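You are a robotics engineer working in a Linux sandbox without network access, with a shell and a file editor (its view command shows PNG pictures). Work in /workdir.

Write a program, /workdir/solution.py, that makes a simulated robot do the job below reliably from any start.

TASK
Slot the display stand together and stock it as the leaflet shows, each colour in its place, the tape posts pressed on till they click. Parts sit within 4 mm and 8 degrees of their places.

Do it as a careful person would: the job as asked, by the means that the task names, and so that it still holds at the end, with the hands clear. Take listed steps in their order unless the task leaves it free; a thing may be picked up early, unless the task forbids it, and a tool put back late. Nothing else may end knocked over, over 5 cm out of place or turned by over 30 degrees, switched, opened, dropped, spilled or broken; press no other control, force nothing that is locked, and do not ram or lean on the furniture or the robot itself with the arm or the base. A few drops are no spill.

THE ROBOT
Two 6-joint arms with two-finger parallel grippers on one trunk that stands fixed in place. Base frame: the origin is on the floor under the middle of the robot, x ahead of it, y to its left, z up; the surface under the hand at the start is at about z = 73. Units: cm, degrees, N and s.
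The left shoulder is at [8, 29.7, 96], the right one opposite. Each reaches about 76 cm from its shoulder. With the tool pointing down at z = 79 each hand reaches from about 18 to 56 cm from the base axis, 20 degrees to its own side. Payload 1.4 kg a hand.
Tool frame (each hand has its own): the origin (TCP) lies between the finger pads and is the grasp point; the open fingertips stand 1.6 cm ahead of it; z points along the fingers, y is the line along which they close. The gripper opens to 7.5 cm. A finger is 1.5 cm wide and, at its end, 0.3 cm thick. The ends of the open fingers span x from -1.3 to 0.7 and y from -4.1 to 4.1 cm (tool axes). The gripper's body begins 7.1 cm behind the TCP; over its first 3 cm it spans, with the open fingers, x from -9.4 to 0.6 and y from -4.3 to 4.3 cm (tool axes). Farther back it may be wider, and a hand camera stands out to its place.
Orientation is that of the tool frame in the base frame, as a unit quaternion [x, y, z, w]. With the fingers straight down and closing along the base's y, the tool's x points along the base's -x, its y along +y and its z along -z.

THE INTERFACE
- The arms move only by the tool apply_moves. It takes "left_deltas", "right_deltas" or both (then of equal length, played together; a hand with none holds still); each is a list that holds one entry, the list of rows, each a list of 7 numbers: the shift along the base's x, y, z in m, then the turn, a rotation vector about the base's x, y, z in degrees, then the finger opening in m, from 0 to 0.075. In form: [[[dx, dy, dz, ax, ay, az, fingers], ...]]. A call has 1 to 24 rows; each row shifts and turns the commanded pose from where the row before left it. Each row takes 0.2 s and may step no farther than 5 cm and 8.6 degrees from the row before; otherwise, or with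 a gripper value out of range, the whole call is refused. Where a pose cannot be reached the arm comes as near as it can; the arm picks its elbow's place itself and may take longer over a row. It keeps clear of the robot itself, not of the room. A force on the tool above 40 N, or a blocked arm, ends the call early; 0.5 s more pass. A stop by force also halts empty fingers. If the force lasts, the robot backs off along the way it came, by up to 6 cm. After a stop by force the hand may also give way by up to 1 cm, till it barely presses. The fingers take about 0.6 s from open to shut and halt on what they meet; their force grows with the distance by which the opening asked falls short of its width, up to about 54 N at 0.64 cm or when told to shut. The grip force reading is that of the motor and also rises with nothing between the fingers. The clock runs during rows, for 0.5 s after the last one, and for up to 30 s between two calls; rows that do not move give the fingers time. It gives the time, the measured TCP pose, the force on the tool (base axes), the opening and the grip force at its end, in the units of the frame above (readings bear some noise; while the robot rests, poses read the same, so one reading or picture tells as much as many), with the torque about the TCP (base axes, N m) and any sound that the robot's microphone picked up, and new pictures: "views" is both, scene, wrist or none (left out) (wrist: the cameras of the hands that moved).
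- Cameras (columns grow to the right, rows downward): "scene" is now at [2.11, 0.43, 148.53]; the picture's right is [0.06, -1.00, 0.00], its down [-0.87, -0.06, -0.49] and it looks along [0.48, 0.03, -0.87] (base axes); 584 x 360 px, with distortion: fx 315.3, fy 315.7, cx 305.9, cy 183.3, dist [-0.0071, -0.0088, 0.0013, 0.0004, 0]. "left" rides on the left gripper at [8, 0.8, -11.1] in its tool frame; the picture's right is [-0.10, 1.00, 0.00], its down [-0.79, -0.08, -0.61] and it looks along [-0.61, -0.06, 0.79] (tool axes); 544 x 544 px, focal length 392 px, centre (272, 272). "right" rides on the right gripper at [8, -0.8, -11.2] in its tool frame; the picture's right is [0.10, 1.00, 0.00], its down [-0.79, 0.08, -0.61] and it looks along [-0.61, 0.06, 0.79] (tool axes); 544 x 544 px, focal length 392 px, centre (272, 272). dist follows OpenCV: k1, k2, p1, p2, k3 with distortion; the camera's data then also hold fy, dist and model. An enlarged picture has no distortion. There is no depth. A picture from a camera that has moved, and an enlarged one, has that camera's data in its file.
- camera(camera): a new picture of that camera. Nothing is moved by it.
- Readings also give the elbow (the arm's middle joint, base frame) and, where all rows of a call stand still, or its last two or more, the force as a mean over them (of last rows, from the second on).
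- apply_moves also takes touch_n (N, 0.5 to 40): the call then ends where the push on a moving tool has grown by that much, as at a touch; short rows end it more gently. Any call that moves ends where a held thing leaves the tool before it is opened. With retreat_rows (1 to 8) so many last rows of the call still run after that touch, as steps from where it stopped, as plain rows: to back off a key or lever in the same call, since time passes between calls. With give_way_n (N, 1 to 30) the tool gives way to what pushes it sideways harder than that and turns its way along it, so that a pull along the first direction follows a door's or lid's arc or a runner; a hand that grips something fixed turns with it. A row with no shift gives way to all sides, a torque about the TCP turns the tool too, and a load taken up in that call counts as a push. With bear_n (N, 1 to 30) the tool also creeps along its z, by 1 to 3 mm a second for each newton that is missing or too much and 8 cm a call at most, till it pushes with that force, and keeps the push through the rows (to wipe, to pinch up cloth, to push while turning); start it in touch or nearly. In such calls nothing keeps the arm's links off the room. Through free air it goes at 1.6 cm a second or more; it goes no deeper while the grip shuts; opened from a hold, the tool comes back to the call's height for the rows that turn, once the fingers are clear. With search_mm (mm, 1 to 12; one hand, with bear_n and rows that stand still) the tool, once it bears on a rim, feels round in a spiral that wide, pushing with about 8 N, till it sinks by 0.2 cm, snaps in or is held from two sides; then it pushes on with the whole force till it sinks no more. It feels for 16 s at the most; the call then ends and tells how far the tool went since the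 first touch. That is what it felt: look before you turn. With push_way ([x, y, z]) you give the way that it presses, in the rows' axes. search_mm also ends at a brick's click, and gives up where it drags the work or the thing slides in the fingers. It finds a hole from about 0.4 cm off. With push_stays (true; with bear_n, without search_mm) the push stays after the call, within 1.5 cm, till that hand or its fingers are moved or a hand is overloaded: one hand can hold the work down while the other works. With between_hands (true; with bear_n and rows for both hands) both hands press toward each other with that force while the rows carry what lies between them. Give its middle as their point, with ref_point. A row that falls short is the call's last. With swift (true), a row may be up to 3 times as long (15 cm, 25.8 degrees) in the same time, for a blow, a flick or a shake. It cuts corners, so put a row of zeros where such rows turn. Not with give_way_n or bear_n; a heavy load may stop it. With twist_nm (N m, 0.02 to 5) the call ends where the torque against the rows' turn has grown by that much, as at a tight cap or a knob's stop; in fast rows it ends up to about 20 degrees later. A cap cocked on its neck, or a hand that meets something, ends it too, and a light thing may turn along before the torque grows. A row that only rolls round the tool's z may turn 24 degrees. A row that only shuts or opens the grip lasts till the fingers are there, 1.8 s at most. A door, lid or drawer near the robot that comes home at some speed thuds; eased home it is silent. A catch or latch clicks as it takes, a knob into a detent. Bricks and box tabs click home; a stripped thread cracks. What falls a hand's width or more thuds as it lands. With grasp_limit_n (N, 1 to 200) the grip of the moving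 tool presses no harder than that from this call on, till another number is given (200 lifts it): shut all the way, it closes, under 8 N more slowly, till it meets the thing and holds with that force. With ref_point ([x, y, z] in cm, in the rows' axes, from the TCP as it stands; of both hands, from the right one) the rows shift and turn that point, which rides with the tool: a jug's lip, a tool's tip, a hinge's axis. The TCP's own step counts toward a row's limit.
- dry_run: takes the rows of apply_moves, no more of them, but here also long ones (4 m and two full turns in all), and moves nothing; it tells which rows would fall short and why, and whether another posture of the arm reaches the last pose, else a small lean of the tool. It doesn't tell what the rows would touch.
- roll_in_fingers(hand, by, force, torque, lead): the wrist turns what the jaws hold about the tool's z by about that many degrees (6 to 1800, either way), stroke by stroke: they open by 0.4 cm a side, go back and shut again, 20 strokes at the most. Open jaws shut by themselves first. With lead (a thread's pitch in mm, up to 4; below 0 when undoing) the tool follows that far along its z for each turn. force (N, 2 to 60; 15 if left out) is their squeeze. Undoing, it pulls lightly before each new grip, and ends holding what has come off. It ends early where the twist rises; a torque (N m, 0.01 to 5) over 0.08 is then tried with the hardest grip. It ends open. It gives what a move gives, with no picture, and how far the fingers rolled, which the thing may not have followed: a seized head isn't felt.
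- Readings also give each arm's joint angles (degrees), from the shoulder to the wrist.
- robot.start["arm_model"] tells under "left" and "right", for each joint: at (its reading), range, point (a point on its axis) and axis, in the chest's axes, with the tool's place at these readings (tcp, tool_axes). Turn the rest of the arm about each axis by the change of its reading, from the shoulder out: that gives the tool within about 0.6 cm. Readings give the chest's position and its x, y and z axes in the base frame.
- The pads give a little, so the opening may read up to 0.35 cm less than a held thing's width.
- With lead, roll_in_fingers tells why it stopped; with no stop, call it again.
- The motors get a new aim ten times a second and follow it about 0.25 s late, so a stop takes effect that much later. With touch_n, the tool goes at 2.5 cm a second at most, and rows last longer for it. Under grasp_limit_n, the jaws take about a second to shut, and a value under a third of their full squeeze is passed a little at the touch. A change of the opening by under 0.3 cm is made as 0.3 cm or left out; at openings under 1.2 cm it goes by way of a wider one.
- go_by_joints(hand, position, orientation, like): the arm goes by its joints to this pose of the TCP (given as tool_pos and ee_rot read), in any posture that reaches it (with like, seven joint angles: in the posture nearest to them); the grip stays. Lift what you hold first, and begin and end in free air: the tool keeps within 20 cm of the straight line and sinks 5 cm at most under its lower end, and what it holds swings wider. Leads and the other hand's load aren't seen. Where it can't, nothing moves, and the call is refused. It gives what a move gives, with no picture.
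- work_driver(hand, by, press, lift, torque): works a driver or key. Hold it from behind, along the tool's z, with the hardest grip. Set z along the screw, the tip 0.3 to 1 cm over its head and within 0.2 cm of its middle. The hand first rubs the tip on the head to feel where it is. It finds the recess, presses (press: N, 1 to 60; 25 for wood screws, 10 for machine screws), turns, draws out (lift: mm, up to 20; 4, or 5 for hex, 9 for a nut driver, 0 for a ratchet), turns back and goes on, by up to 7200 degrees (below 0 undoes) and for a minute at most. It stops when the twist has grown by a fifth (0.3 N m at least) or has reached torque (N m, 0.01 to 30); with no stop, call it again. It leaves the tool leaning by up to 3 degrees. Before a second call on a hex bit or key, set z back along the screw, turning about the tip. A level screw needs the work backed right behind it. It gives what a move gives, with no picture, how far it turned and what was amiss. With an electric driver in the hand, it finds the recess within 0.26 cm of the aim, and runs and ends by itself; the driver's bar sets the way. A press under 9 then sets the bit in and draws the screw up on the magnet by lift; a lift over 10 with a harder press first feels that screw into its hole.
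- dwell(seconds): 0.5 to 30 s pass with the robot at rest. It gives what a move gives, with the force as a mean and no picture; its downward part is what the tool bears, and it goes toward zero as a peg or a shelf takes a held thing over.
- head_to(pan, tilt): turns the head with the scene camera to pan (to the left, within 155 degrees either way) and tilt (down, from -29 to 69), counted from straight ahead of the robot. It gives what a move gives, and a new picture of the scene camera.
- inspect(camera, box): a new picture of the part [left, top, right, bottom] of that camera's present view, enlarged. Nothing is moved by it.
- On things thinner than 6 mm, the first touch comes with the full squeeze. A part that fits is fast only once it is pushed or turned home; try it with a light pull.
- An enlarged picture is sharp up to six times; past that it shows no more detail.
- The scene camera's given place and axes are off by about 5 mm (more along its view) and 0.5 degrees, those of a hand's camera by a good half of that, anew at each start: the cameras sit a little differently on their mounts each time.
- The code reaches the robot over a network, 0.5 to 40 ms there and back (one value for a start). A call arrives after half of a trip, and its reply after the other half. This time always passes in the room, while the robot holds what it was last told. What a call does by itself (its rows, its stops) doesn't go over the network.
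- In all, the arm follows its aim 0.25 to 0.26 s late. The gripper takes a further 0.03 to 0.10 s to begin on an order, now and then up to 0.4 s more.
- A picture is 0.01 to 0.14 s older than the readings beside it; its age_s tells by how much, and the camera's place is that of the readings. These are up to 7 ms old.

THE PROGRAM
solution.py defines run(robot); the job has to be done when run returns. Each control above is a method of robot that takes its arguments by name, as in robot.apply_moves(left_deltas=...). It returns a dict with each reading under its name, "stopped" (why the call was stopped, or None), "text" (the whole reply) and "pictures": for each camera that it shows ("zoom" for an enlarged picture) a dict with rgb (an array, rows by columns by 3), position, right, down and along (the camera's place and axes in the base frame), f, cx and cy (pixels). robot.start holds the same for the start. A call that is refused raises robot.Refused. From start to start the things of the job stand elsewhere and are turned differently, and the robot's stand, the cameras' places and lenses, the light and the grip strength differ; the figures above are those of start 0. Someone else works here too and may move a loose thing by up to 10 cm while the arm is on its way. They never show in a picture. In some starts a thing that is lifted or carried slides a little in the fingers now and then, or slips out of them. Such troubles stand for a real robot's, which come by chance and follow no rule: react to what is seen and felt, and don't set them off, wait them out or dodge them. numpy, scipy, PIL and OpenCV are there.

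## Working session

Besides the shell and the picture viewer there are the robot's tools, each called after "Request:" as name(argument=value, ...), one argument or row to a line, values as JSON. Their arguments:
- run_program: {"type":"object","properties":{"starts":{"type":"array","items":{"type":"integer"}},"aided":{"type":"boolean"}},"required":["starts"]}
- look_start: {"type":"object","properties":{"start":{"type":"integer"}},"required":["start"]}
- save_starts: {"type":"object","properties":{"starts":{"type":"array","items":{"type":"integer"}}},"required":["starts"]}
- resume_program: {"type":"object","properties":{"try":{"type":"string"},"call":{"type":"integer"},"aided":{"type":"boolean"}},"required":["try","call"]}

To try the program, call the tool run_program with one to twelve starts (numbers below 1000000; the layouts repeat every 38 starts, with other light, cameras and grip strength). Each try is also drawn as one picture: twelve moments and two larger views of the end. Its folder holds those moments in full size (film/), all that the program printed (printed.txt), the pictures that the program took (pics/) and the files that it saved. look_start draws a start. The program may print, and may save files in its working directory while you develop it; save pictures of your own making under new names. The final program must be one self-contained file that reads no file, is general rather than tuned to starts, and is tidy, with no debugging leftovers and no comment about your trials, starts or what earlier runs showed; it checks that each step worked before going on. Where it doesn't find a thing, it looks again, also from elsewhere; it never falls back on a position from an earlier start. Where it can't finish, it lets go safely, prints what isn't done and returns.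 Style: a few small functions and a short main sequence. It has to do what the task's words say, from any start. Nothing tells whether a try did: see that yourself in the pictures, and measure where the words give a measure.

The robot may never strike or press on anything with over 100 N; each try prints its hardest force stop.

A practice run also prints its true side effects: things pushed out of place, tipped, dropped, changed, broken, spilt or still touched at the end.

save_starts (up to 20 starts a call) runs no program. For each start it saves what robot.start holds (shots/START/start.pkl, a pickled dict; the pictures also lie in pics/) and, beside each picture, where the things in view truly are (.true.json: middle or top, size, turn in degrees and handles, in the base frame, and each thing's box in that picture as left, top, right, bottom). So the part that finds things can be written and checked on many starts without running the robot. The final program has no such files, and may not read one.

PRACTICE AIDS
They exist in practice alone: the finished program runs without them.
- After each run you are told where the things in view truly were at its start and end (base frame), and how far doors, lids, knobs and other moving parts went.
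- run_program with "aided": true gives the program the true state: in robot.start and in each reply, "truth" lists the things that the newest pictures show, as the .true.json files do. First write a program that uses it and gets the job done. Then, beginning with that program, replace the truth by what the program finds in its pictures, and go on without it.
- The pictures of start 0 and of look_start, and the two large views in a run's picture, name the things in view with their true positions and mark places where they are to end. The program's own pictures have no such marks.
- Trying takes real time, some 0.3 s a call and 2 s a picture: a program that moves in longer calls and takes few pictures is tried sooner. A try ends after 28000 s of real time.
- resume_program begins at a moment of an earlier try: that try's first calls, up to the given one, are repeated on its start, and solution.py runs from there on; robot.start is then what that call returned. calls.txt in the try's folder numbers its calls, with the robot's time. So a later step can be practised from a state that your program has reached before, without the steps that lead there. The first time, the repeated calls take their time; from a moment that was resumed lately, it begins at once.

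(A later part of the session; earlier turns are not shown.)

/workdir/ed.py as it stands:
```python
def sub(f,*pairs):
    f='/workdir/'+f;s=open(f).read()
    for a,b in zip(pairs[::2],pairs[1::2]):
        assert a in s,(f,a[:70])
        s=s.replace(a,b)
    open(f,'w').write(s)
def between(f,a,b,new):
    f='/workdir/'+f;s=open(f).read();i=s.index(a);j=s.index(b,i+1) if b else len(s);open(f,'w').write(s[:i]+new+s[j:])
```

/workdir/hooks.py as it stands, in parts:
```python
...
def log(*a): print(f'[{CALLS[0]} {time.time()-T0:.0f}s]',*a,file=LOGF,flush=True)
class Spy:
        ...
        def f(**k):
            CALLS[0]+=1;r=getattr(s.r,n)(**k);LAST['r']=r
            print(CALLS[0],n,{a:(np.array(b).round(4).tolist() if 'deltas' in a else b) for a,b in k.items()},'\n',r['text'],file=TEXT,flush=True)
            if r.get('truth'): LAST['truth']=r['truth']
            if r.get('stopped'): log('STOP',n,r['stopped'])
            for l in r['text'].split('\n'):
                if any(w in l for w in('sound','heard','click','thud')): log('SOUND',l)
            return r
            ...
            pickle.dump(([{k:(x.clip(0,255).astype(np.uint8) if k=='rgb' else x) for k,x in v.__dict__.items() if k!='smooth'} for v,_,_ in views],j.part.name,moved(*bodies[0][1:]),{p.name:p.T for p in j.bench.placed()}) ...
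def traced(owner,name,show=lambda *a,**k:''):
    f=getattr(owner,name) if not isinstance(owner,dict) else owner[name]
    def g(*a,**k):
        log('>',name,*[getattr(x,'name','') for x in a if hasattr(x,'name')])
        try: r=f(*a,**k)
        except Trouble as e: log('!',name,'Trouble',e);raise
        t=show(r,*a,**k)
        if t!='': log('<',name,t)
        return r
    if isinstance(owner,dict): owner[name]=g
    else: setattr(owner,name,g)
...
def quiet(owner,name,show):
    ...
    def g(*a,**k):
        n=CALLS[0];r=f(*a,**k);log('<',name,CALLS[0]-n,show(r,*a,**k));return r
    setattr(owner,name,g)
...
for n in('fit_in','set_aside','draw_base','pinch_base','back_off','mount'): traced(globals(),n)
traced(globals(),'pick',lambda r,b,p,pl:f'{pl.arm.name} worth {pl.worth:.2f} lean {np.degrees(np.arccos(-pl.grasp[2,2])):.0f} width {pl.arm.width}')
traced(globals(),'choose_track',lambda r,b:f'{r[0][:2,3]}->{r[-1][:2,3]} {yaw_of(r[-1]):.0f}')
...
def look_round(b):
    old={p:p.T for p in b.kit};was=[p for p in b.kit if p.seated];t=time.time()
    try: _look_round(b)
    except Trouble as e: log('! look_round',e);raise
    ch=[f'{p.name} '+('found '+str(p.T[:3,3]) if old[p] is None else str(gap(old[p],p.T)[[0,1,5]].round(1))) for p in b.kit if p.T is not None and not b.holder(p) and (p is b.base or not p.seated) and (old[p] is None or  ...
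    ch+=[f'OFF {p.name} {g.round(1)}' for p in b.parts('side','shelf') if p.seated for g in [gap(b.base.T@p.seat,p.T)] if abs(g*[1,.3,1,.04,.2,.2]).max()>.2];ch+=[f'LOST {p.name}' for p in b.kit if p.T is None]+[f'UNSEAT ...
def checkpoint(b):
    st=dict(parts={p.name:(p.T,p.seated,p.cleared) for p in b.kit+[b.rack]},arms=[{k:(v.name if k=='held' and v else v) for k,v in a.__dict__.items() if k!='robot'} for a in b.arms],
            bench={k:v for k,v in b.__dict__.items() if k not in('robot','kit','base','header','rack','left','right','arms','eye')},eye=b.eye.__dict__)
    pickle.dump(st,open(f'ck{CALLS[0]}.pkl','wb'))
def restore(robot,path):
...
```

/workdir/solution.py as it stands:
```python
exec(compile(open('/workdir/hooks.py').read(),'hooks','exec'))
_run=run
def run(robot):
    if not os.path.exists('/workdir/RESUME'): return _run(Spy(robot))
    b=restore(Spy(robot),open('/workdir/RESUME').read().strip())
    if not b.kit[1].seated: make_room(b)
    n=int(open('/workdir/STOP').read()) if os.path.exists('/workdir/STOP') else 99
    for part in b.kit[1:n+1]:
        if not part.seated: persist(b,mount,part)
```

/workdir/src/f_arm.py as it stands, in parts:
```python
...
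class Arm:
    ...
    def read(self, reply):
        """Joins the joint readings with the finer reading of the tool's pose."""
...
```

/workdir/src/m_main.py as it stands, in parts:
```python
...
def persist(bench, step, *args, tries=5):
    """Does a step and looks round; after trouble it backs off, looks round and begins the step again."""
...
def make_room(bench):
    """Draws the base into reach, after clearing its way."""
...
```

Request:
run_program(
  starts=[4,6,7,9,10,11,12,13],
)

```text
start 4: the program crashed; ended at 101 s after 54 calls; force stops 0; side effects: fs post0 is still touched; picture: runs/041_start4/film.png
truly, at the start (base frame, cm): stand base middle [51.5, 9.5, 73.9], turned -90.0 degrees; stepped side middle [51.8, 38.5, 83.5], turned -90.0 degrees; stepped side middle [51.8, 33.5, 83.5], turned -90.0 degrees; header sign middle [51.2, 28.5, 76.4], turned 0.0 degrees; stand shelf middle [51.2, -16.0, 73.5], turned 0.0 degrees; stand shelf middle [51.2, -24.0, 73.5], turned 0.0 degrees; stand shelf middle [50.2, -8.0, 74.0], turned 7.0 degrees; washi tape roll middle [30.6, -14.5, 73.7], turned 4.0 degrees; flower stamp middle [29.2, 12.3, 74.2], turned -76.0 degrees; washi tape roll middle [29.5, -27.3, 73.7], turned -79.0 degrees; flower stamp middle [34.6, 29.8, 74.2], turned 52.0 degrees; washi tape roll middle [35.1, 10.5, 73.7], turned 5.0 degrees; flower stamp middle [37.8, 38.4, 74.2], turned -114.0 degrees; glitter jar middle [37.3, 17.5, 74.9], turned 153.0 degrees; glitter jar middle [31.4, 40.4, 74.9], turned -53.0 degrees; glitter jar middle [31.3, 4.8, 74.9], turned -104.0 degrees
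truly, at the end (base frame, cm): stand base middle [51.5, 9.5, 73.9], turned -90.0 degrees; stepped side middle [51.8, 38.5, 83.5], turned -90.0 degrees; stepped side middle [51.8, 33.5, 83.5], turned -90.0 degrees; header sign middle [51.2, 28.5, 76.4], turned 0.0 degrees; stand shelf middle [51.2, -16.0, 73.5], turned 0.0 degrees; stand shelf middle [51.2, -24.0, 73.5], turned 0.0 degrees; stand shelf middle [50.2, -8.0, 74.0], turned 7.0 degrees; washi tape roll middle [30.6, -14.5, 73.7], turned 4.0 degrees; flower stamp middle [29.2, 12.3, 74.2], turned -76.0 degrees; washi tape roll middle [29.5, -27.3, 73.7], turned -79.0 degrees; flower stamp middle [34.6, 29.8, 74.2], turned 52.0 degrees; washi tape roll middle [35.1, 10.5, 73.7], turned 5.0 degrees; flower stamp middle [37.8, 38.4, 74.2], turned -114.0 degrees; glitter jar middle [37.3, 17.5, 74.9], turned 153.0 degrees; glitter jar middle [31.4, 40.4, 74.9], turned -53.0 degrees; glitter jar middle [31.3, 4.8, 74.9], turned -104.0 degrees
Traceback (most recent call last):
  File "solution.py", line 4, in run
    if not os.path.exists('/workdir/RESUME'): return _run(Spy(robot))
                                                     ~~~~^^^^^^^^^^^^
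  File "/workdir/src/m_main.py", line 87, in run
    make_room(bench)
    ~~~~~~~~~^^^^^^^
  File "/workdir/src/m_main.py", line 37, in make_room
    persist(bench, set_aside, part, track[-1], free)
    ~~~~~~~^^^^^^^^^^^^^^^^^^^^^^^^^^^^^^^^^^^^^^^^^
  File "/workdir/src/m_main.py", line 19, in persist
    step(bench, *args)
    ~~~~^^^^^^^^^^^^^^
  File "hooks", line 39, in g
  File "/workdir/src/j_pick.py", line 68, in set_aside
    pick(bench, part, plan, spot)
    ~~~~^^^^^^^^^^^^^^^^^^^^^^^^^
  File "hooks", line 41, in g
TypeError: <lambda>() takes 4 positional arguments but 5 were given

start 6: the program crashed; ended at 99 s after 53 calls; force stops 0; side effects: fs jar2 is still touched; picture: runs/041_start6/film.png
truly, at the start (base frame, cm): stand base middle [56.5, 9.5, 73.9], turned -90.0 degrees; stepped side middle [56.5, 37.9, 83.5], turned -87.0 degrees; stepped side middle [56.8, 32.9, 83.5], turned -87.0 degrees; header sign middle [56.5, 27.9, 76.4], turned 3.0 degrees; stand shelf middle [56.2, -16.0, 73.5], turned 0.0 degrees; stand shelf middle [53.2, -23.1, 73.5], turned 2.0 degrees; stand shelf middle [56.2, -8.0, 74.0], turned 0.0 degrees; washi tape roll middle [33.9, -13.1, 73.7], turned -92.0 degrees; flower stamp middle [41.7, 15.5, 74.2], turned -30.0 degrees; washi tape roll middle [36.0, 3.6, 73.7], turned 172.0 degrees; flower stamp middle [37.2, 38.0, 74.2], turned -41.0 degrees; washi tape roll middle [34.3, -3.1, 73.7], turned -25.0 degrees; flower stamp middle [35.4, 20.0, 74.2], turned -177.0 degrees; glitter jar middle [42.2, 6.8, 74.9], turned -136.0 degrees; glitter jar middle [37.4, 31.4, 74.9], turned 160.0 degrees; glitter jar middle [34.9, 10.9, 74.9], turned -149.0 degrees
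truly, at the end (base frame, cm): stand base middle [56.5, 9.5, 73.9], turned -90.0 degrees; stepped side middle [56.5, 37.9, 83.5], turned -87.0 degrees; stepped side middle [56.8, 32.9, 83.5], turned -87.0 degrees; header sign middle [56.5, 27.9, 76.4], turned 3.0 degrees; stand shelf middle [56.2, -16.0, 73.5], turned 0.0 degrees; stand shelf middle [53.2, -23.1, 73.5], turned 2.0 degrees; stand shelf middle [56.2, -8.0, 74.0], turned 0.0 degrees; washi tape roll middle [33.9, -13.1, 73.7], turned -92.0 degrees; flower stamp middle [41.7, 15.5, 74.2], turned -30.0 degrees; washi tape roll middle [36.0, 3.6, 73.7], turned 172.0 degrees; flower stamp middle [37.2, 38.0, 74.2], turned -41.0 degrees; washi tape roll middle [34.3, -3.1, 73.7], turned -25.0 degrees; flower stamp middle [35.4, 20.0, 74.2], turned -177.0 degrees; glitter jar middle [42.2, 6.8, 74.9], turned -136.0 degrees; glitter jar middle [37.4, 31.4, 74.9], turned 160.0 degrees; glitter jar middle [15.1, 55.4, 96.5], turned 26.0 degrees
Traceback (most recent call last):
  File "solution.py", line 4, in run
    if not os.path.exists('/workdir/RESUME'): return _run(Spy(robot))
                                                     ~~~~^^^^^^^^^^^^
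  File "/workdir/src/m_main.py", line 87, in run
    make_room(bench)
    ~~~~~~~~~^^^^^^^
  File "/workdir/src/m_main.py", line 37, in make_room
    persist(bench, set_aside, part, track[-1], free)
    ~~~~~~~^^^^^^^^^^^^^^^^^^^^^^^^^^^^^^^^^^^^^^^^^
  File "/workdir/src/m_main.py", line 19, in persist
    step(bench, *args)
    ~~~~^^^^^^^^^^^^^^
  File "hooks", line 39, in g
  File "/workdir/src/j_pick.py", line 68, in set_aside
    pick(bench, part, plan, spot)
    ~~~~^^^^^^^^^^^^^^^^^^^^^^^^^
  File "hooks", line 41, in g
TypeError: <lambda>() takes 4 positional arguments but 5 were given

start 7: the program crashed; ended at 95 s after 55 calls; force stops 0; side effects: fs jar3 is still touched; picture: runs/041_start7/film.png
truly, at the start (base frame, cm): stand base middle [61.5, -5.5, 73.9], turned -90.0 degrees; stepped side middle [61.6, 23.4, 83.5], turned -92.0 degrees; stepped side middle [61.5, 18.4, 83.5], turned -92.0 degrees; header sign middle [60.8, 13.4, 76.4], turned -2.0 degrees; stand shelf middle [60.1, -30.9, 73.5], turned 2.0 degrees; stand shelf middle [61.2, -39.0, 73.5], turned 0.0 degrees; stand shelf middle [60.8, -22.3, 74.0], turned 4.0 degrees; washi tape roll middle [38.8, -12.5, 73.7], turned -113.0 degrees; flower stamp middle [40.6, -6.0, 74.2], turned -87.0 degrees; washi tape roll middle [42.8, -36.9, 73.7], turned -58.0 degrees; flower stamp middle [45.3, 23.0, 74.2], turned 1.0 degrees; washi tape roll middle [41.1, -44.8, 73.7], turned 1.0 degrees; flower stamp middle [45.8, 10.0, 74.2], turned -92.0 degrees; glitter jar middle [40.3, -26.4, 74.9], turned 146.0 degrees; glitter jar middle [39.4, 22.6, 74.9], turned 60.0 degrees; glitter jar middle [39.7, 9.0, 74.9], turned 85.0 degrees
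truly, at the end (base frame, cm): stand base middle [61.5, -5.5, 73.9], turned -90.0 degrees; stepped side middle [61.6, 23.4, 83.5], turned -92.0 degrees; stepped side middle [61.5, 18.4, 83.5], turned -92.0 degrees; header sign middle [60.8, 13.4, 76.4], turned -2.0 degrees; stand shelf middle [60.1, -30.9, 73.5], turned 2.0 degrees; stand shelf middle [61.2, -39.0, 73.5], turned 0.0 degrees; stand shelf middle [60.8, -22.3, 74.0], turned 4.0 degrees; washi tape roll middle [38.8, -12.5, 73.7], turned -113.0 degrees; flower stamp middle [40.6, -6.0, 74.2], turned -87.0 degrees; washi tape roll middle [42.8, -36.9, 73.7], turned -58.0 degrees; flower stamp middle [45.3, 23.0, 74.2], turned 1.0 degrees; washi tape roll middle [41.1, -44.8, 73.7], turned 1.0 degrees; flower stamp middle [45.8, 10.0, 74.2], turned -92.0 degrees; glitter jar middle [40.3, -26.4, 74.9], turned 146.0 degrees; glitter jar middle [39.4, 22.6, 74.9], turned 60.0 degrees; glitter jar middle [39.7, 9.0, 74.9], turned 85.0 degrees
Traceback (most recent call last):
  File "solution.py", line 4, in run
    if not os.path.exists('/workdir/RESUME'): return _run(Spy(robot))
                                                     ~~~~^^^^^^^^^^^^
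  File "/workdir/src/m_main.py", line 87, in run
    make_room(bench)
    ~~~~~~~~~^^^^^^^
  File "/workdir/src/m_main.py", line 37, in make_room
    persist(bench, set_aside, part, track[-1], free)
    ~~~~~~~^^^^^^^^^^^^^^^^^^^^^^^^^^^^^^^^^^^^^^^^^
  File "/workdir/src/m_main.py", line 19, in persist
    step(bench, *args)
    ~~~~^^^^^^^^^^^^^^
  File "hooks", line 39, in g
  File "/workdir/src/j_pick.py", line 68, in set_aside
    pick(bench, part, plan, spot)
    ~~~~^^^^^^^^^^^^^^^^^^^^^^^^^
  File "hooks", line 41, in g
TypeError: <lambda>() takes 4 positional arguments but 5 were given

start 9: the program crashed; ended at 98 s after 54 calls; force stops 0; side effects: fs post1 is still touched; picture: runs/041_start9/film.png
truly, at the start (base frame, cm): stand base middle [56.0, 1.9, 73.9], turned -91.0 degrees; stepped side middle [64.0, 29.8, 83.5], turned -86.0 degrees; stepped side middle [64.3, 24.8, 83.5], turned -86.0 degrees; header sign middle [64.1, 19.8, 76.4], turned 4.0 degrees; stand shelf middle [56.2, -26.0, 73.5], turned 0.0 degrees; stand shelf middle [56.1, -34.6, 73.5], turned -3.0 degrees; stand shelf middle [56.2, -18.0, 74.0], turned 0.0 degrees; washi tape roll middle [33.3, -21.8, 73.7], turned -175.0 degrees; flower stamp middle [40.9, 7.9, 74.2], turned -38.0 degrees; washi tape roll middle [32.5, -14.3, 73.7], turned -64.0 degrees; flower stamp middle [44.5, 31.2, 74.2], turned -129.0 degrees; washi tape roll middle [35.9, -35.3, 73.7], turned 180.0 degrees; flower stamp middle [39.7, 15.5, 74.2], turned -179.0 degrees; glitter jar middle [40.0, -14.2, 74.9], turned 86.0 degrees; glitter jar middle [35.6, 5.6, 74.9], turned -5.0 degrees; glitter jar middle [39.2, 21.0, 74.9], turned -26.0 degrees
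truly, at the end (base frame, cm): stand base middle [56.0, 1.9, 73.9], turned -91.0 degrees; stepped side middle [64.0, 29.8, 83.5], turned -86.0 degrees; stepped side middle [64.3, 24.8, 83.5], turned -86.0 degrees; header sign middle [64.1, 19.8, 76.4], turned 4.0 degrees; stand shelf middle [56.2, -26.0, 73.5], turned 0.0 degrees; stand shelf middle [56.1, -34.6, 73.5], turned -3.0 degrees; stand shelf middle [56.2, -18.0, 74.0], turned 0.0 degrees; washi tape roll middle [33.3, -21.8, 73.7], turned -175.0 degrees; flower stamp middle [40.9, 7.9, 74.2], turned -38.0 degrees; washi tape roll middle [32.5, -14.3, 73.7], turned -64.0 degrees; flower stamp middle [44.5, 31.2, 74.2], turned -129.0 degrees; washi tape roll middle [35.9, -35.3, 73.7], turned 180.0 degrees; flower stamp middle [39.7, 15.5, 74.2], turned -179.0 degrees; glitter jar middle [40.0, -14.2, 74.9], turned 86.0 degrees; glitter jar middle [35.6, 5.6, 74.9], turned -5.0 degrees; glitter jar middle [39.2, 21.0, 74.9], turned -26.0 degrees
Traceback (most recent call last):
  File "solution.py", line 4, in run
    if not os.path.exists('/workdir/RESUME'): return _run(Spy(robot))
                                                     ~~~~^^^^^^^^^^^^
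  File "/workdir/src/m_main.py", line 87, in run
    make_room(bench)
    ~~~~~~~~~^^^^^^^
  File "/workdir/src/m_main.py", line 37, in make_room
    persist(bench, set_aside, part, track[-1], free)
    ~~~~~~~^^^^^^^^^^^^^^^^^^^^^^^^^^^^^^^^^^^^^^^^^
  File "/workdir/src/m_main.py", line 19, in persist
    step(bench, *args)
    ~~~~^^^^^^^^^^^^^^
  File "hooks", line 39, in g
  File "/workdir/src/j_pick.py", line 68, in set_aside
    pick(bench, part, plan, spot)
    ~~~~^^^^^^^^^^^^^^^^^^^^^^^^^
  File "hooks", line 41, in g
TypeError: <lambda>() takes 4 positional arguments but 5 were given

start 10: the program crashed; ended at 89 s after 49 calls; force stops 0; side effects: fs jar0 is still touched; picture: runs/041_start10/film.png
truly, at the start (base frame, cm): stand base middle [61.1, 3.6, 73.9], turned -88.0 degrees; stepped side middle [67.2, 34.6, 83.5], turned -95.0 degrees; stepped side middle [66.8, 29.6, 83.5], turned -95.0 degrees; header sign middle [65.8, 24.7, 76.4], turned -5.0 degrees; stand shelf middle [61.0, -20.7, 73.5], turned 2.0 degrees; stand shelf middle [58.0, -30.1, 73.5], turned -11.0 degrees; stand shelf middle [61.2, -13.0, 74.0], turned 0.0 degrees; washi tape roll middle [43.3, -16.6, 73.7], turned 89.0 degrees; flower stamp middle [42.8, 11.9, 74.2], turned -103.0 degrees; washi tape roll middle [41.5, -32.5, 73.7], turned 88.0 degrees; flower stamp middle [49.6, 22.1, 74.2], turned -34.0 degrees; washi tape roll middle [41.2, -1.3, 73.7], turned -89.0 degrees; flower stamp middle [42.0, 18.5, 74.2], turned 0.0 degrees; glitter jar middle [42.3, -9.5, 74.9], turned 70.0 degrees; glitter jar middle [46.9, 34.4, 74.9], turned 17.0 degrees; glitter jar middle [44.5, 24.8, 74.9], turned 93.0 degrees
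truly, at the end (base frame, cm): stand base middle [61.1, 3.6, 73.9], turned -88.0 degrees; stepped side middle [67.2, 34.6, 83.5], turned -95.0 degrees; stepped side middle [66.8, 29.6, 83.5], turned -95.0 degrees; header sign middle [65.8, 24.7, 76.4], turned -5.0 degrees; stand shelf middle [61.0, -20.7, 73.5], turned 2.0 degrees; stand shelf middle [58.0, -30.1, 73.5], turned -11.0 degrees; stand shelf middle [61.2, -13.0, 74.0], turned 0.0 degrees; washi tape roll middle [43.3, -16.6, 73.7], turned 89.0 degrees; flower stamp middle [42.8, 11.9, 74.2], turned -103.0 degrees; washi tape roll middle [41.5, -32.5, 73.7], turned 88.0 degrees; flower stamp middle [49.6, 22.1, 74.2], turned -34.0 degrees; washi tape roll middle [41.2, -1.3, 73.7], turned -89.0 degrees; flower stamp middle [42.0, 18.5, 74.2], turned 0.0 degrees; glitter jar middle [16.2, -54.2, 96.7], turned -29.0 degrees; glitter jar middle [46.9, 34.4, 74.9], turned 17.0 degrees; glitter jar middle [44.5, 24.8, 74.9], turned 93.0 degrees
Traceback (most recent call last):
  File "solution.py", line 4, in run
    if not os.path.exists('/workdir/RESUME'): return _run(Spy(robot))
                                                     ~~~~^^^^^^^^^^^^
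  File "/workdir/src/m_main.py", line 87, in run
    make_room(bench)
    ~~~~~~~~~^^^^^^^
  File "/workdir/src/m_main.py", line 37, in make_room
    persist(bench, set_aside, part, track[-1], free)
    ~~~~~~~^^^^^^^^^^^^^^^^^^^^^^^^^^^^^^^^^^^^^^^^^
  File "/workdir/src/m_main.py", line 19, in persist
    step(bench, *args)
    ~~~~^^^^^^^^^^^^^^
  File "hooks", line 39, in g
  File "/workdir/src/j_pick.py", line 68, in set_aside
    pick(bench, part, plan, spot)
    ~~~~^^^^^^^^^^^^^^^^^^^^^^^^^
  File "hooks", line 41, in g
TypeError: <lambda>() takes 4 positional arguments but 5 were given

start 11: the program crashed; ended at 98 s after 47 calls; force stops 0; side effects: fs stamp0 is still touched; picture: runs/041_start11/film.png
truly, at the start (base frame, cm): stand base middle [51.5, -5.5, 73.9], turned -90.0 degrees; stepped side middle [58.0, 24.6, 83.5], turned -96.0 degrees; stepped side middle [57.4, 19.6, 83.5], turned -96.0 degrees; header sign middle [56.3, 14.7, 76.4], turned -6.0 degrees; stand shelf middle [51.2, -31.0, 73.5], turned 0.0 degrees; stand shelf middle [51.0, -40.9, 73.5], turned -7.0 degrees; stand shelf middle [51.2, -23.0, 74.0], turned 0.0 degrees; washi tape roll middle [35.8, -8.8, 73.7], turned 90.0 degrees; flower stamp middle [33.7, 4.2, 74.2], turned -128.0 degrees; washi tape roll middle [34.3, -33.3, 73.7], turned -124.0 degrees; flower stamp middle [28.9, 13.4, 74.2], turned -97.0 degrees; washi tape roll middle [29.5, -21.8, 73.7], turned 12.0 degrees; flower stamp middle [39.0, 25.7, 74.2], turned -34.0 degrees; glitter jar middle [33.6, -1.7, 74.9], turned 24.0 degrees; glitter jar middle [39.4, 16.9, 74.9], turned 157.0 degrees; glitter jar middle [29.8, -10.7, 74.9], turned -23.0 degrees
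truly, at the end (base frame, cm): stand base middle [51.5, -5.5, 73.9], turned -90.0 degrees; stepped side middle [58.0, 24.6, 83.5], turned -96.0 degrees; stepped side middle [57.4, 19.6, 83.5], turned -96.0 degrees; header sign middle [56.3, 14.7, 76.4], turned -6.0 degrees; stand shelf middle [51.2, -31.0, 73.5], turned 0.0 degrees; stand shelf middle [51.0, -40.9, 73.5], turned -7.0 degrees; stand shelf middle [51.2, -23.0, 74.0], turned 0.0 degrees; washi tape roll middle [35.8, -8.8, 73.7], turned 90.0 degrees; flower stamp middle [15.7, 54.8, 96.6], turned 69.0 degrees; washi tape roll middle [34.3, -33.3, 73.7], turned -124.0 degrees; flower stamp middle [28.9, 13.4, 74.2], turned -97.0 degrees; washi tape roll middle [29.5, -21.8, 73.7], turned 12.0 degrees; flower stamp middle [39.0, 25.7, 74.2], turned -34.0 degrees; glitter jar middle [33.6, -1.7, 74.9], turned 24.0 degrees; glitter jar middle [39.4, 16.9, 74.9], turned 157.0 degrees; glitter jar middle [29.8, -10.7, 74.9], turned -23.0 degrees
Traceback (most recent call last):
  File "solution.py", line 4, in run
    if not os.path.exists('/workdir/RESUME'): return _run(Spy(robot))
                                                     ~~~~^^^^^^^^^^^^
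  File "/workdir/src/m_main.py", line 87, in run
    make_room(bench)
    ~~~~~~~~~^^^^^^^
  File "/workdir/src/m_main.py", line 37, in make_room
    persist(bench, set_aside, part, track[-1], free)
    ~~~~~~~^^^^^^^^^^^^^^^^^^^^^^^^^^^^^^^^^^^^^^^^^
  File "/workdir/src/m_main.py", line 19, in persist
    step(bench, *args)
    ~~~~^^^^^^^^^^^^^^
  File "hooks", line 39, in g
  File "/workdir/src/j_pick.py", line 68, in set_aside
    pick(bench, part, plan, spot)
    ~~~~^^^^^^^^^^^^^^^^^^^^^^^^^
  File "hooks", line 41, in g
TypeError: <lambda>() takes 4 positional arguments but 5 were given

start 12: the program crashed; ended at 95 s after 55 calls; force stops 0; side effects: fs stamp2 is still touched; picture: runs/041_start12/film.png
truly, at the start (base frame, cm): stand base middle [55.8, -5.9, 73.9], turned -87.0 degrees; stepped side middle [59.5, 22.1, 83.5], turned -100.0 degrees; stepped side middle [58.6, 17.2, 83.5], turned -100.0 degrees; header sign middle [57.3, 12.3, 76.4], turned -10.0 degrees; stand shelf middle [56.2, -31.0, 73.5], turned 0.0 degrees; stand shelf middle [52.6, -38.2, 73.5], turned -2.0 degrees; stand shelf middle [56.2, -23.0, 74.0], turned 0.0 degrees; washi tape roll middle [35.5, -26.4, 73.7], turned 3.0 degrees; flower stamp middle [34.7, -19.0, 74.2], turned 77.0 degrees; washi tape roll middle [35.1, -43.2, 73.7], turned 45.0 degrees; flower stamp middle [38.5, 10.7, 74.2], turned 16.0 degrees; washi tape roll middle [36.8, -35.8, 73.7], turned -93.0 degrees; flower stamp middle [42.1, 20.4, 74.2], turned 46.0 degrees; glitter jar middle [34.3, 22.0, 74.9], turned -59.0 degrees; glitter jar middle [39.6, 28.8, 74.9], turned -8.0 degrees; glitter jar middle [35.0, -12.5, 74.9], turned -38.0 degrees
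truly, at the end (base frame, cm): stand base middle [55.8, -5.9, 73.9], turned -87.0 degrees; stepped side middle [59.5, 22.1, 83.5], turned -100.0 degrees; stepped side middle [58.6, 17.2, 83.5], turned -100.0 degrees; header sign middle [57.3, 12.3, 76.4], turned -10.0 degrees; stand shelf middle [56.2, -31.0, 73.5], turned 0.0 degrees; stand shelf middle [52.6, -38.2, 73.5], turned -2.0 degrees; stand shelf middle [56.2, -23.0, 74.0], turned 0.0 degrees; washi tape roll middle [35.5, -26.4, 73.7], turned 3.0 degrees; flower stamp middle [34.7, -19.0, 74.2], turned 77.0 degrees; washi tape roll middle [35.1, -43.2, 73.7], turned 45.0 degrees; flower stamp middle [38.5, 10.7, 74.2], turned 16.0 degrees; washi tape roll middle [36.8, -35.8, 73.7], turned -93.0 degrees; flower stamp middle [15.2, 54.8, 96.7], turned 160.0 degrees; glitter jar middle [34.3, 22.0, 74.9], turned -59.0 degrees; glitter jar middle [39.6, 28.8, 74.9], turned -8.0 degrees; glitter jar middle [35.0, -12.5, 74.9], turned -38.0 degrees
Traceback (most recent call last):
  File "solution.py", line 4, in run
    if not os.path.exists('/workdir/RESUME'): return _run(Spy(robot))
                                                     ~~~~^^^^^^^^^^^^
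  File "/workdir/src/m_main.py", line 87, in run
    make_room(bench)
    ~~~~~~~~~^^^^^^^
  File "/workdir/src/m_main.py", line 37, in make_room
    persist(bench, set_aside, part, track[-1], free)
    ~~~~~~~^^^^^^^^^^^^^^^^^^^^^^^^^^^^^^^^^^^^^^^^^
  File "/workdir/src/m_main.py", line 19, in persist
    step(bench, *args)
    ~~~~^^^^^^^^^^^^^^
  File "hooks", line 39, in g
  File "/workdir/src/j_pick.py", line 68, in set_aside
    pick(bench, part, plan, spot)
    ~~~~^^^^^^^^^^^^^^^^^^^^^^^^^
  File "hooks", line 41, in g
TypeError: <lambda>() takes 4 positional arguments but 5 were given

start 13: the program crashed; ended at 94 s after 49 calls; force stops 0; side effects: fs tape0 is still touched; picture: runs/041_start13/film.png
truly, at the start (base frame, cm): stand base middle [50.0, 4.4, 73.9], turned -91.0 degrees; stepped side middle [51.1, 32.3, 83.5], turned -78.0 degrees; stepped side middle [52.1, 27.4, 83.5], turned -78.0 degrees; header sign middle [52.6, 22.4, 76.4], turned 12.0 degrees; stand shelf middle [51.2, -21.0, 73.5], turned 0.0 degrees; stand shelf middle [50.9, -29.7, 73.5], turned 6.0 degrees; stand shelf middle [50.2, -13.3, 74.0], turned -1.0 degrees; washi tape roll middle [34.1, -13.6, 73.7], turned 149.0 degrees; flower stamp middle [33.7, 13.3, 74.2], turned -8.0 degrees; washi tape roll middle [30.9, -26.6, 73.7], turned 173.0 degrees; flower stamp middle [37.9, 25.0, 74.2], turned 20.0 degrees; washi tape roll middle [35.9, -6.5, 73.7], turned 175.0 degrees; flower stamp middle [34.4, 18.8, 74.2], turned -26.0 degrees; glitter jar middle [29.1, 19.0, 74.9], turned 27.0 degrees; glitter jar middle [34.4, 30.8, 74.9], turned 93.0 degrees; glitter jar middle [29.2, -7.2, 74.9], turned -121.0 degrees
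truly, at the end (base frame, cm): stand base middle [50.0, 4.4, 73.9], turned -91.0 degrees; stepped side middle [51.1, 32.3, 83.5], turned -78.0 degrees; stepped side middle [52.1, 27.4, 83.5], turned -78.0 degrees; header sign middle [52.6, 22.4, 76.4], turned 12.0 degrees; stand shelf middle [51.2, -21.0, 73.5], turned 0.0 degrees; stand shelf middle [50.9, -29.7, 73.5], turned 6.0 degrees; stand shelf middle [50.2, -13.3, 74.0], turned -1.0 degrees; washi tape roll middle [16.0, -54.3, 96.7], turned -24.0 degrees; flower stamp middle [33.7, 13.3, 74.2], turned -8.0 degrees; washi tape roll middle [30.9, -26.6, 73.7], turned 173.0 degrees; flower stamp middle [37.9, 25.0, 74.2], turned 20.0 degrees; washi tape roll middle [35.9, -6.5, 73.7], turned 175.0 degrees; flower stamp middle [34.4, 18.8, 74.2], turned -26.0 degrees; glitter jar middle [29.1, 19.0, 74.9], turned 27.0 degrees; glitter jar middle [34.4, 30.8, 74.9], turned 93.0 degrees; glitter jar middle [29.2, -7.2, 74.9], turned -121.0 degrees
Traceback (most recent call last):
  File "solution.py", line 4, in run
    if not os.path.exists('/workdir/RESUME'): return _run(Spy(robot))
                                                     ~~~~^^^^^^^^^^^^
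  File "/workdir/src/m_main.py", line 87, in run
    make_room(bench)
    ~~~~~~~~~^^^^^^^
  File "/workdir/src/m_main.py", line 37, in make_room
    persist(bench, set_aside, part, track[-1], free)
    ~~~~~~~^^^^^^^^^^^^^^^^^^^^^^^^^^^^^^^^^^^^^^^^^
  File "/workdir/src/m_main.py", line 19, in persist
    step(bench, *args)
    ~~~~^^^^^^^^^^^^^^
  File "hooks", line 39, in g
  File "/workdir/src/j_pick.py", line 68, in set_aside
    pick(bench, part, plan, spot)
    ~~~~^^^^^^^^^^^^^^^^^^^^^^^^^
  File "hooks", line 41, in g
TypeError: <lambda>() takes 4 positional arguments but 5 were given
```

```bash
cd /workdir; python3 - <<'EOF'
from ed import *
sub('hooks.py',"        t=show(r,*a,**k)\n","        t=safe(show,r,*a,**k)\n",
"log('<',name,CALLS[0]-n,show(r,*a,**k))","log('<',name,CALLS[0]-n,safe(show,r,*a,**k))",
"def traced(owner","def safe(f,*a,**k):\n    try: return f(*a,**k)\n    except Exception as e: return f'hook error {e!r}'\ndef traced(owner",
"lambda r,b,p,pl:f'{pl.arm.name} worth","lambda r,b,p,pl,*a:f'{pl.arm.name} worth",
"    ch=[f'{p.name} '+","    safe(lambda:None);checkpoint(b);log('look',f'{time.time()-t:.0f}s',safe(changes,b,old,was))\ndef changes(b,old,was):\n    ch=[f'{p.name} '+",
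";log('look',f'{time.time()-t:.0f}s',*ch);checkpoint(b)",";return ' '.join(ch)")
EOF
cat > sol_chain.py <<'EOF'
exec(compile(open('/workdir/hooks.py').read(),'hooks','exec'))
_run=run
def run(robot):
    try: run2(robot)
    except Exception as e:
        log('! mount CRASH',repr(e));print(traceback.format_exc());raise SystemExit(repr(e)) from None
def run2(robot):
    if not os.path.exists('/workdir/RESUME'): return _run(Spy(robot))
    b=restore(Spy(robot),open('/workdir/RESUME').read().strip())
    if not b.kit[1].seated: make_room(b)
    n=int(open('/workdir/STOP').read()) if os.path.exists('/workdir/STOP') else 99
    for part in b.kit[1:n+1]:
        if not part.seated: persist(b,mount,part)
EOF
cp sol_chain.py solution.py; sed -n '/^def look_round/,/^def checkpoint/p' hooks.py | cut -c1-200
```

```text
def look_round(b):
    old={p:p.T for p in b.kit};was=[p for p in b.kit if p.seated];t=time.time()
    try: _look_round(b)
    except Trouble as e: log('! look_round',e);raise
    safe(lambda:None);checkpoint(b);log('look',f'{time.time()-t:.0f}s',safe(changes,b,old,was))
def changes(b,old,was):
    ch=[f'{p.name} '+('found '+str(p.T[:3,3]) if old[p] is None else str(gap(old[p],p.T)[[0,1,5]].round(1))) for p in b.kit if p.T is not None and not b.holder(p) and (p is b.base or not p.seated) and
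    ch+=[f'OFF {p.name} {g.round(1)}' for p in b.parts('side','shelf') if p.seated for g in [gap(b.base.T@p.seat,p.T)] if abs(g*[1,.3,1,.04,.2,.2]).max()>.2];ch+=[f'LOST {p.name}' for p in b.kit if p.
def checkpoint(b):
```

Request:
run_program(
  starts=[4,7],
)

```text
start 4: the program ran to its end; ended at 2006 s after 1156 calls; force stops 0; side effects: none; picture: runs/042_start4/film.png
truly, at the start (base frame, cm): stand base middle [51.5, 9.5, 73.9], turned -90.0 degrees; stepped side middle [51.8, 38.5, 83.5], turned -90.0 degrees; stepped side middle [51.8, 33.5, 83.5], turned -90.0 degrees; header sign middle [51.2, 28.5, 76.4], turned 0.0 degrees; stand shelf middle [51.2, -16.0, 73.5], turned 0.0 degrees; stand shelf middle [51.2, -24.0, 73.5], turned 0.0 degrees; stand shelf middle [50.2, -8.0, 74.0], turned 7.0 degrees; washi tape roll middle [30.6, -14.5, 73.7], turned 4.0 degrees; flower stamp middle [29.2, 12.3, 74.2], turned -76.0 degrees; washi tape roll middle [29.5, -27.3, 73.7], turned -79.0 degrees; flower stamp middle [34.6, 29.8, 74.2], turned 52.0 degrees; washi tape roll middle [35.1, 10.5, 73.7], turned 5.0 degrees; flower stamp middle [37.8, 38.4, 74.2], turned -114.0 degrees; glitter jar middle [37.3, 17.5, 74.9], turned 153.0 degrees; glitter jar middle [31.4, 40.4, 74.9], turned -53.0 degrees; glitter jar middle [31.3, 4.8, 74.9], turned -104.0 degrees
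truly, at the end (base frame, cm): stand base middle [45.3, 10.7, 73.9], turned -84.0 degrees; stepped side middle [44.9, 20.2, 83.5], turned -84.0 degrees; stepped side middle [46.8, 1.3, 83.5], turned -84.0 degrees; header sign middle [53.7, 11.5, 92.5], turned -84.0 degrees; stand shelf middle [39.3, 10.1, 78.0], turned 96.0 degrees; stand shelf middle [44.6, 10.6, 81.5], turned 96.0 degrees; stand shelf middle [49.9, 11.2, 85.5], turned -84.0 degrees; washi tape roll middle [49.4, 16.8, 86.2], turned 71.0 degrees; flower stamp middle [38.8, 15.7, 79.1], turned 6.0 degrees; washi tape roll middle [49.9, 11.2, 86.2], turned -85.0 degrees; flower stamp middle [39.4, 10.1, 79.1], turned 6.0 degrees; washi tape roll middle [50.4, 5.6, 86.2], turned -48.0 degrees; flower stamp middle [39.9, 4.5, 79.1], turned -174.0 degrees; glitter jar middle [44.0, 17.2, 83.3], turned 158.0 degrees; glitter jar middle [44.4, 12.8, 83.3], turned -153.0 degrees; glitter jar middle [44.9, 8.4, 83.3], turned -173.0 degrees
The stand is assembled and stocked.

start 7: the program ran to its end; ended at 2078 s after 1219 calls; force stops 0; side effects: none; picture: runs/042_start7/film.png
truly, at the start (base frame, cm): stand base middle [61.5, -5.5, 73.9], turned -90.0 degrees; stepped side middle [61.6, 23.4, 83.5], turned -92.0 degrees; stepped side middle [61.5, 18.4, 83.5], turned -92.0 degrees; header sign middle [60.8, 13.4, 76.4], turned -2.0 degrees; stand shelf middle [60.1, -30.9, 73.5], turned 2.0 degrees; stand shelf middle [61.2, -39.0, 73.5], turned 0.0 degrees; stand shelf middle [60.8, -22.3, 74.0], turned 4.0 degrees; washi tape roll middle [38.8, -12.5, 73.7], turned -113.0 degrees; flower stamp middle [40.6, -6.0, 74.2], turned -87.0 degrees; washi tape roll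 middle [42.8, -36.9, 73.7], turned -58.0 degrees; flower stamp middle [45.3, 23.0, 74.2], turned 1.0 degrees; washi tape roll middle [41.1, -44.8, 73.7], turned 1.0 degrees; flower stamp middle [45.8, 10.0, 74.2], turned -92.0 degrees; glitter jar middle [40.3, -26.4, 74.9], turned 146.0 degrees; glitter jar middle [39.4, 22.6, 74.9], turned 60.0 degrees; glitter jar middle [39.7, 9.0, 74.9], turned 85.0 degrees
truly, at the end (base frame, cm): stand base middle [45.8, -7.2, 73.9], turned -85.0 degrees; stepped side middle [45.5, 2.3, 83.5], turned -85.0 degrees; stepped side middle [47.1, -16.6, 83.5], turned -85.0 degrees; header sign middle [54.2, -6.6, 92.5], turned -85.0 degrees; stand shelf middle [39.8, -7.7, 78.0], turned 95.0 degrees; stand shelf middle [45.1, -7.3, 81.5], turned 95.0 degrees; stand shelf middle [50.3, -6.9, 85.5], turned 95.0 degrees; washi tape roll middle [49.8, -1.3, 86.2], turned 177.0 degrees; flower stamp middle [39.4, -2.1, 79.1], turned -85.0 degrees; washi tape roll middle [50.3, -6.9, 86.2], turned -97.0 degrees; flower stamp middle [39.8, -7.7, 79.1], turned 6.0 degrees; washi tape roll middle [50.8, -12.4, 86.2], turned 96.0 degrees; flower stamp middle [40.3, -13.3, 79.1], turned -85.0 degrees; glitter jar middle [44.5, -0.7, 83.3], turned 76.0 degrees; glitter jar middle [44.9, -5.0, 83.3], turned 20.0 degrees; glitter jar middle [45.3, -9.5, 83.3], turned 106.0 degrees
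The stand is assembled and stocked.
```

```bash
cd /workdir; python3 st.py 042; grep -h -o 'stock [0-9.]*' runs/042_start*/log.txt | sort | uniq -c | tail -5
```

```text
start4 1156 calls 1240s: 
   71 look 9s yellow shelf [-2.9 0.7 0.2] stock 0.00
   aside5 draw@175 risi lesi whsh pish@375:1/4 yesh@437:1/4 lepo 
   547 STOP stopped in row 5 (right hand): the arm was blocked
   mipo ripo tero piro puro reja goja grja blja orst blst test he@1094:1/4
start7 1219 calls 1322s: aside7 draw@196 risi lesi whsh pish yesh 
   449 ! mount no free way
   yesh 
   473 ! mount no free way
   yesh 
   502 ! mount no free way
   yesh lepo mipo ripo tero piro puro reja goja grja blja orst blst test he@1147:1/6
      5 stock 0.08
      1 stock 0.09
      9 stock 0.10
      3 stock 0.11
      2 stock 0.12
```

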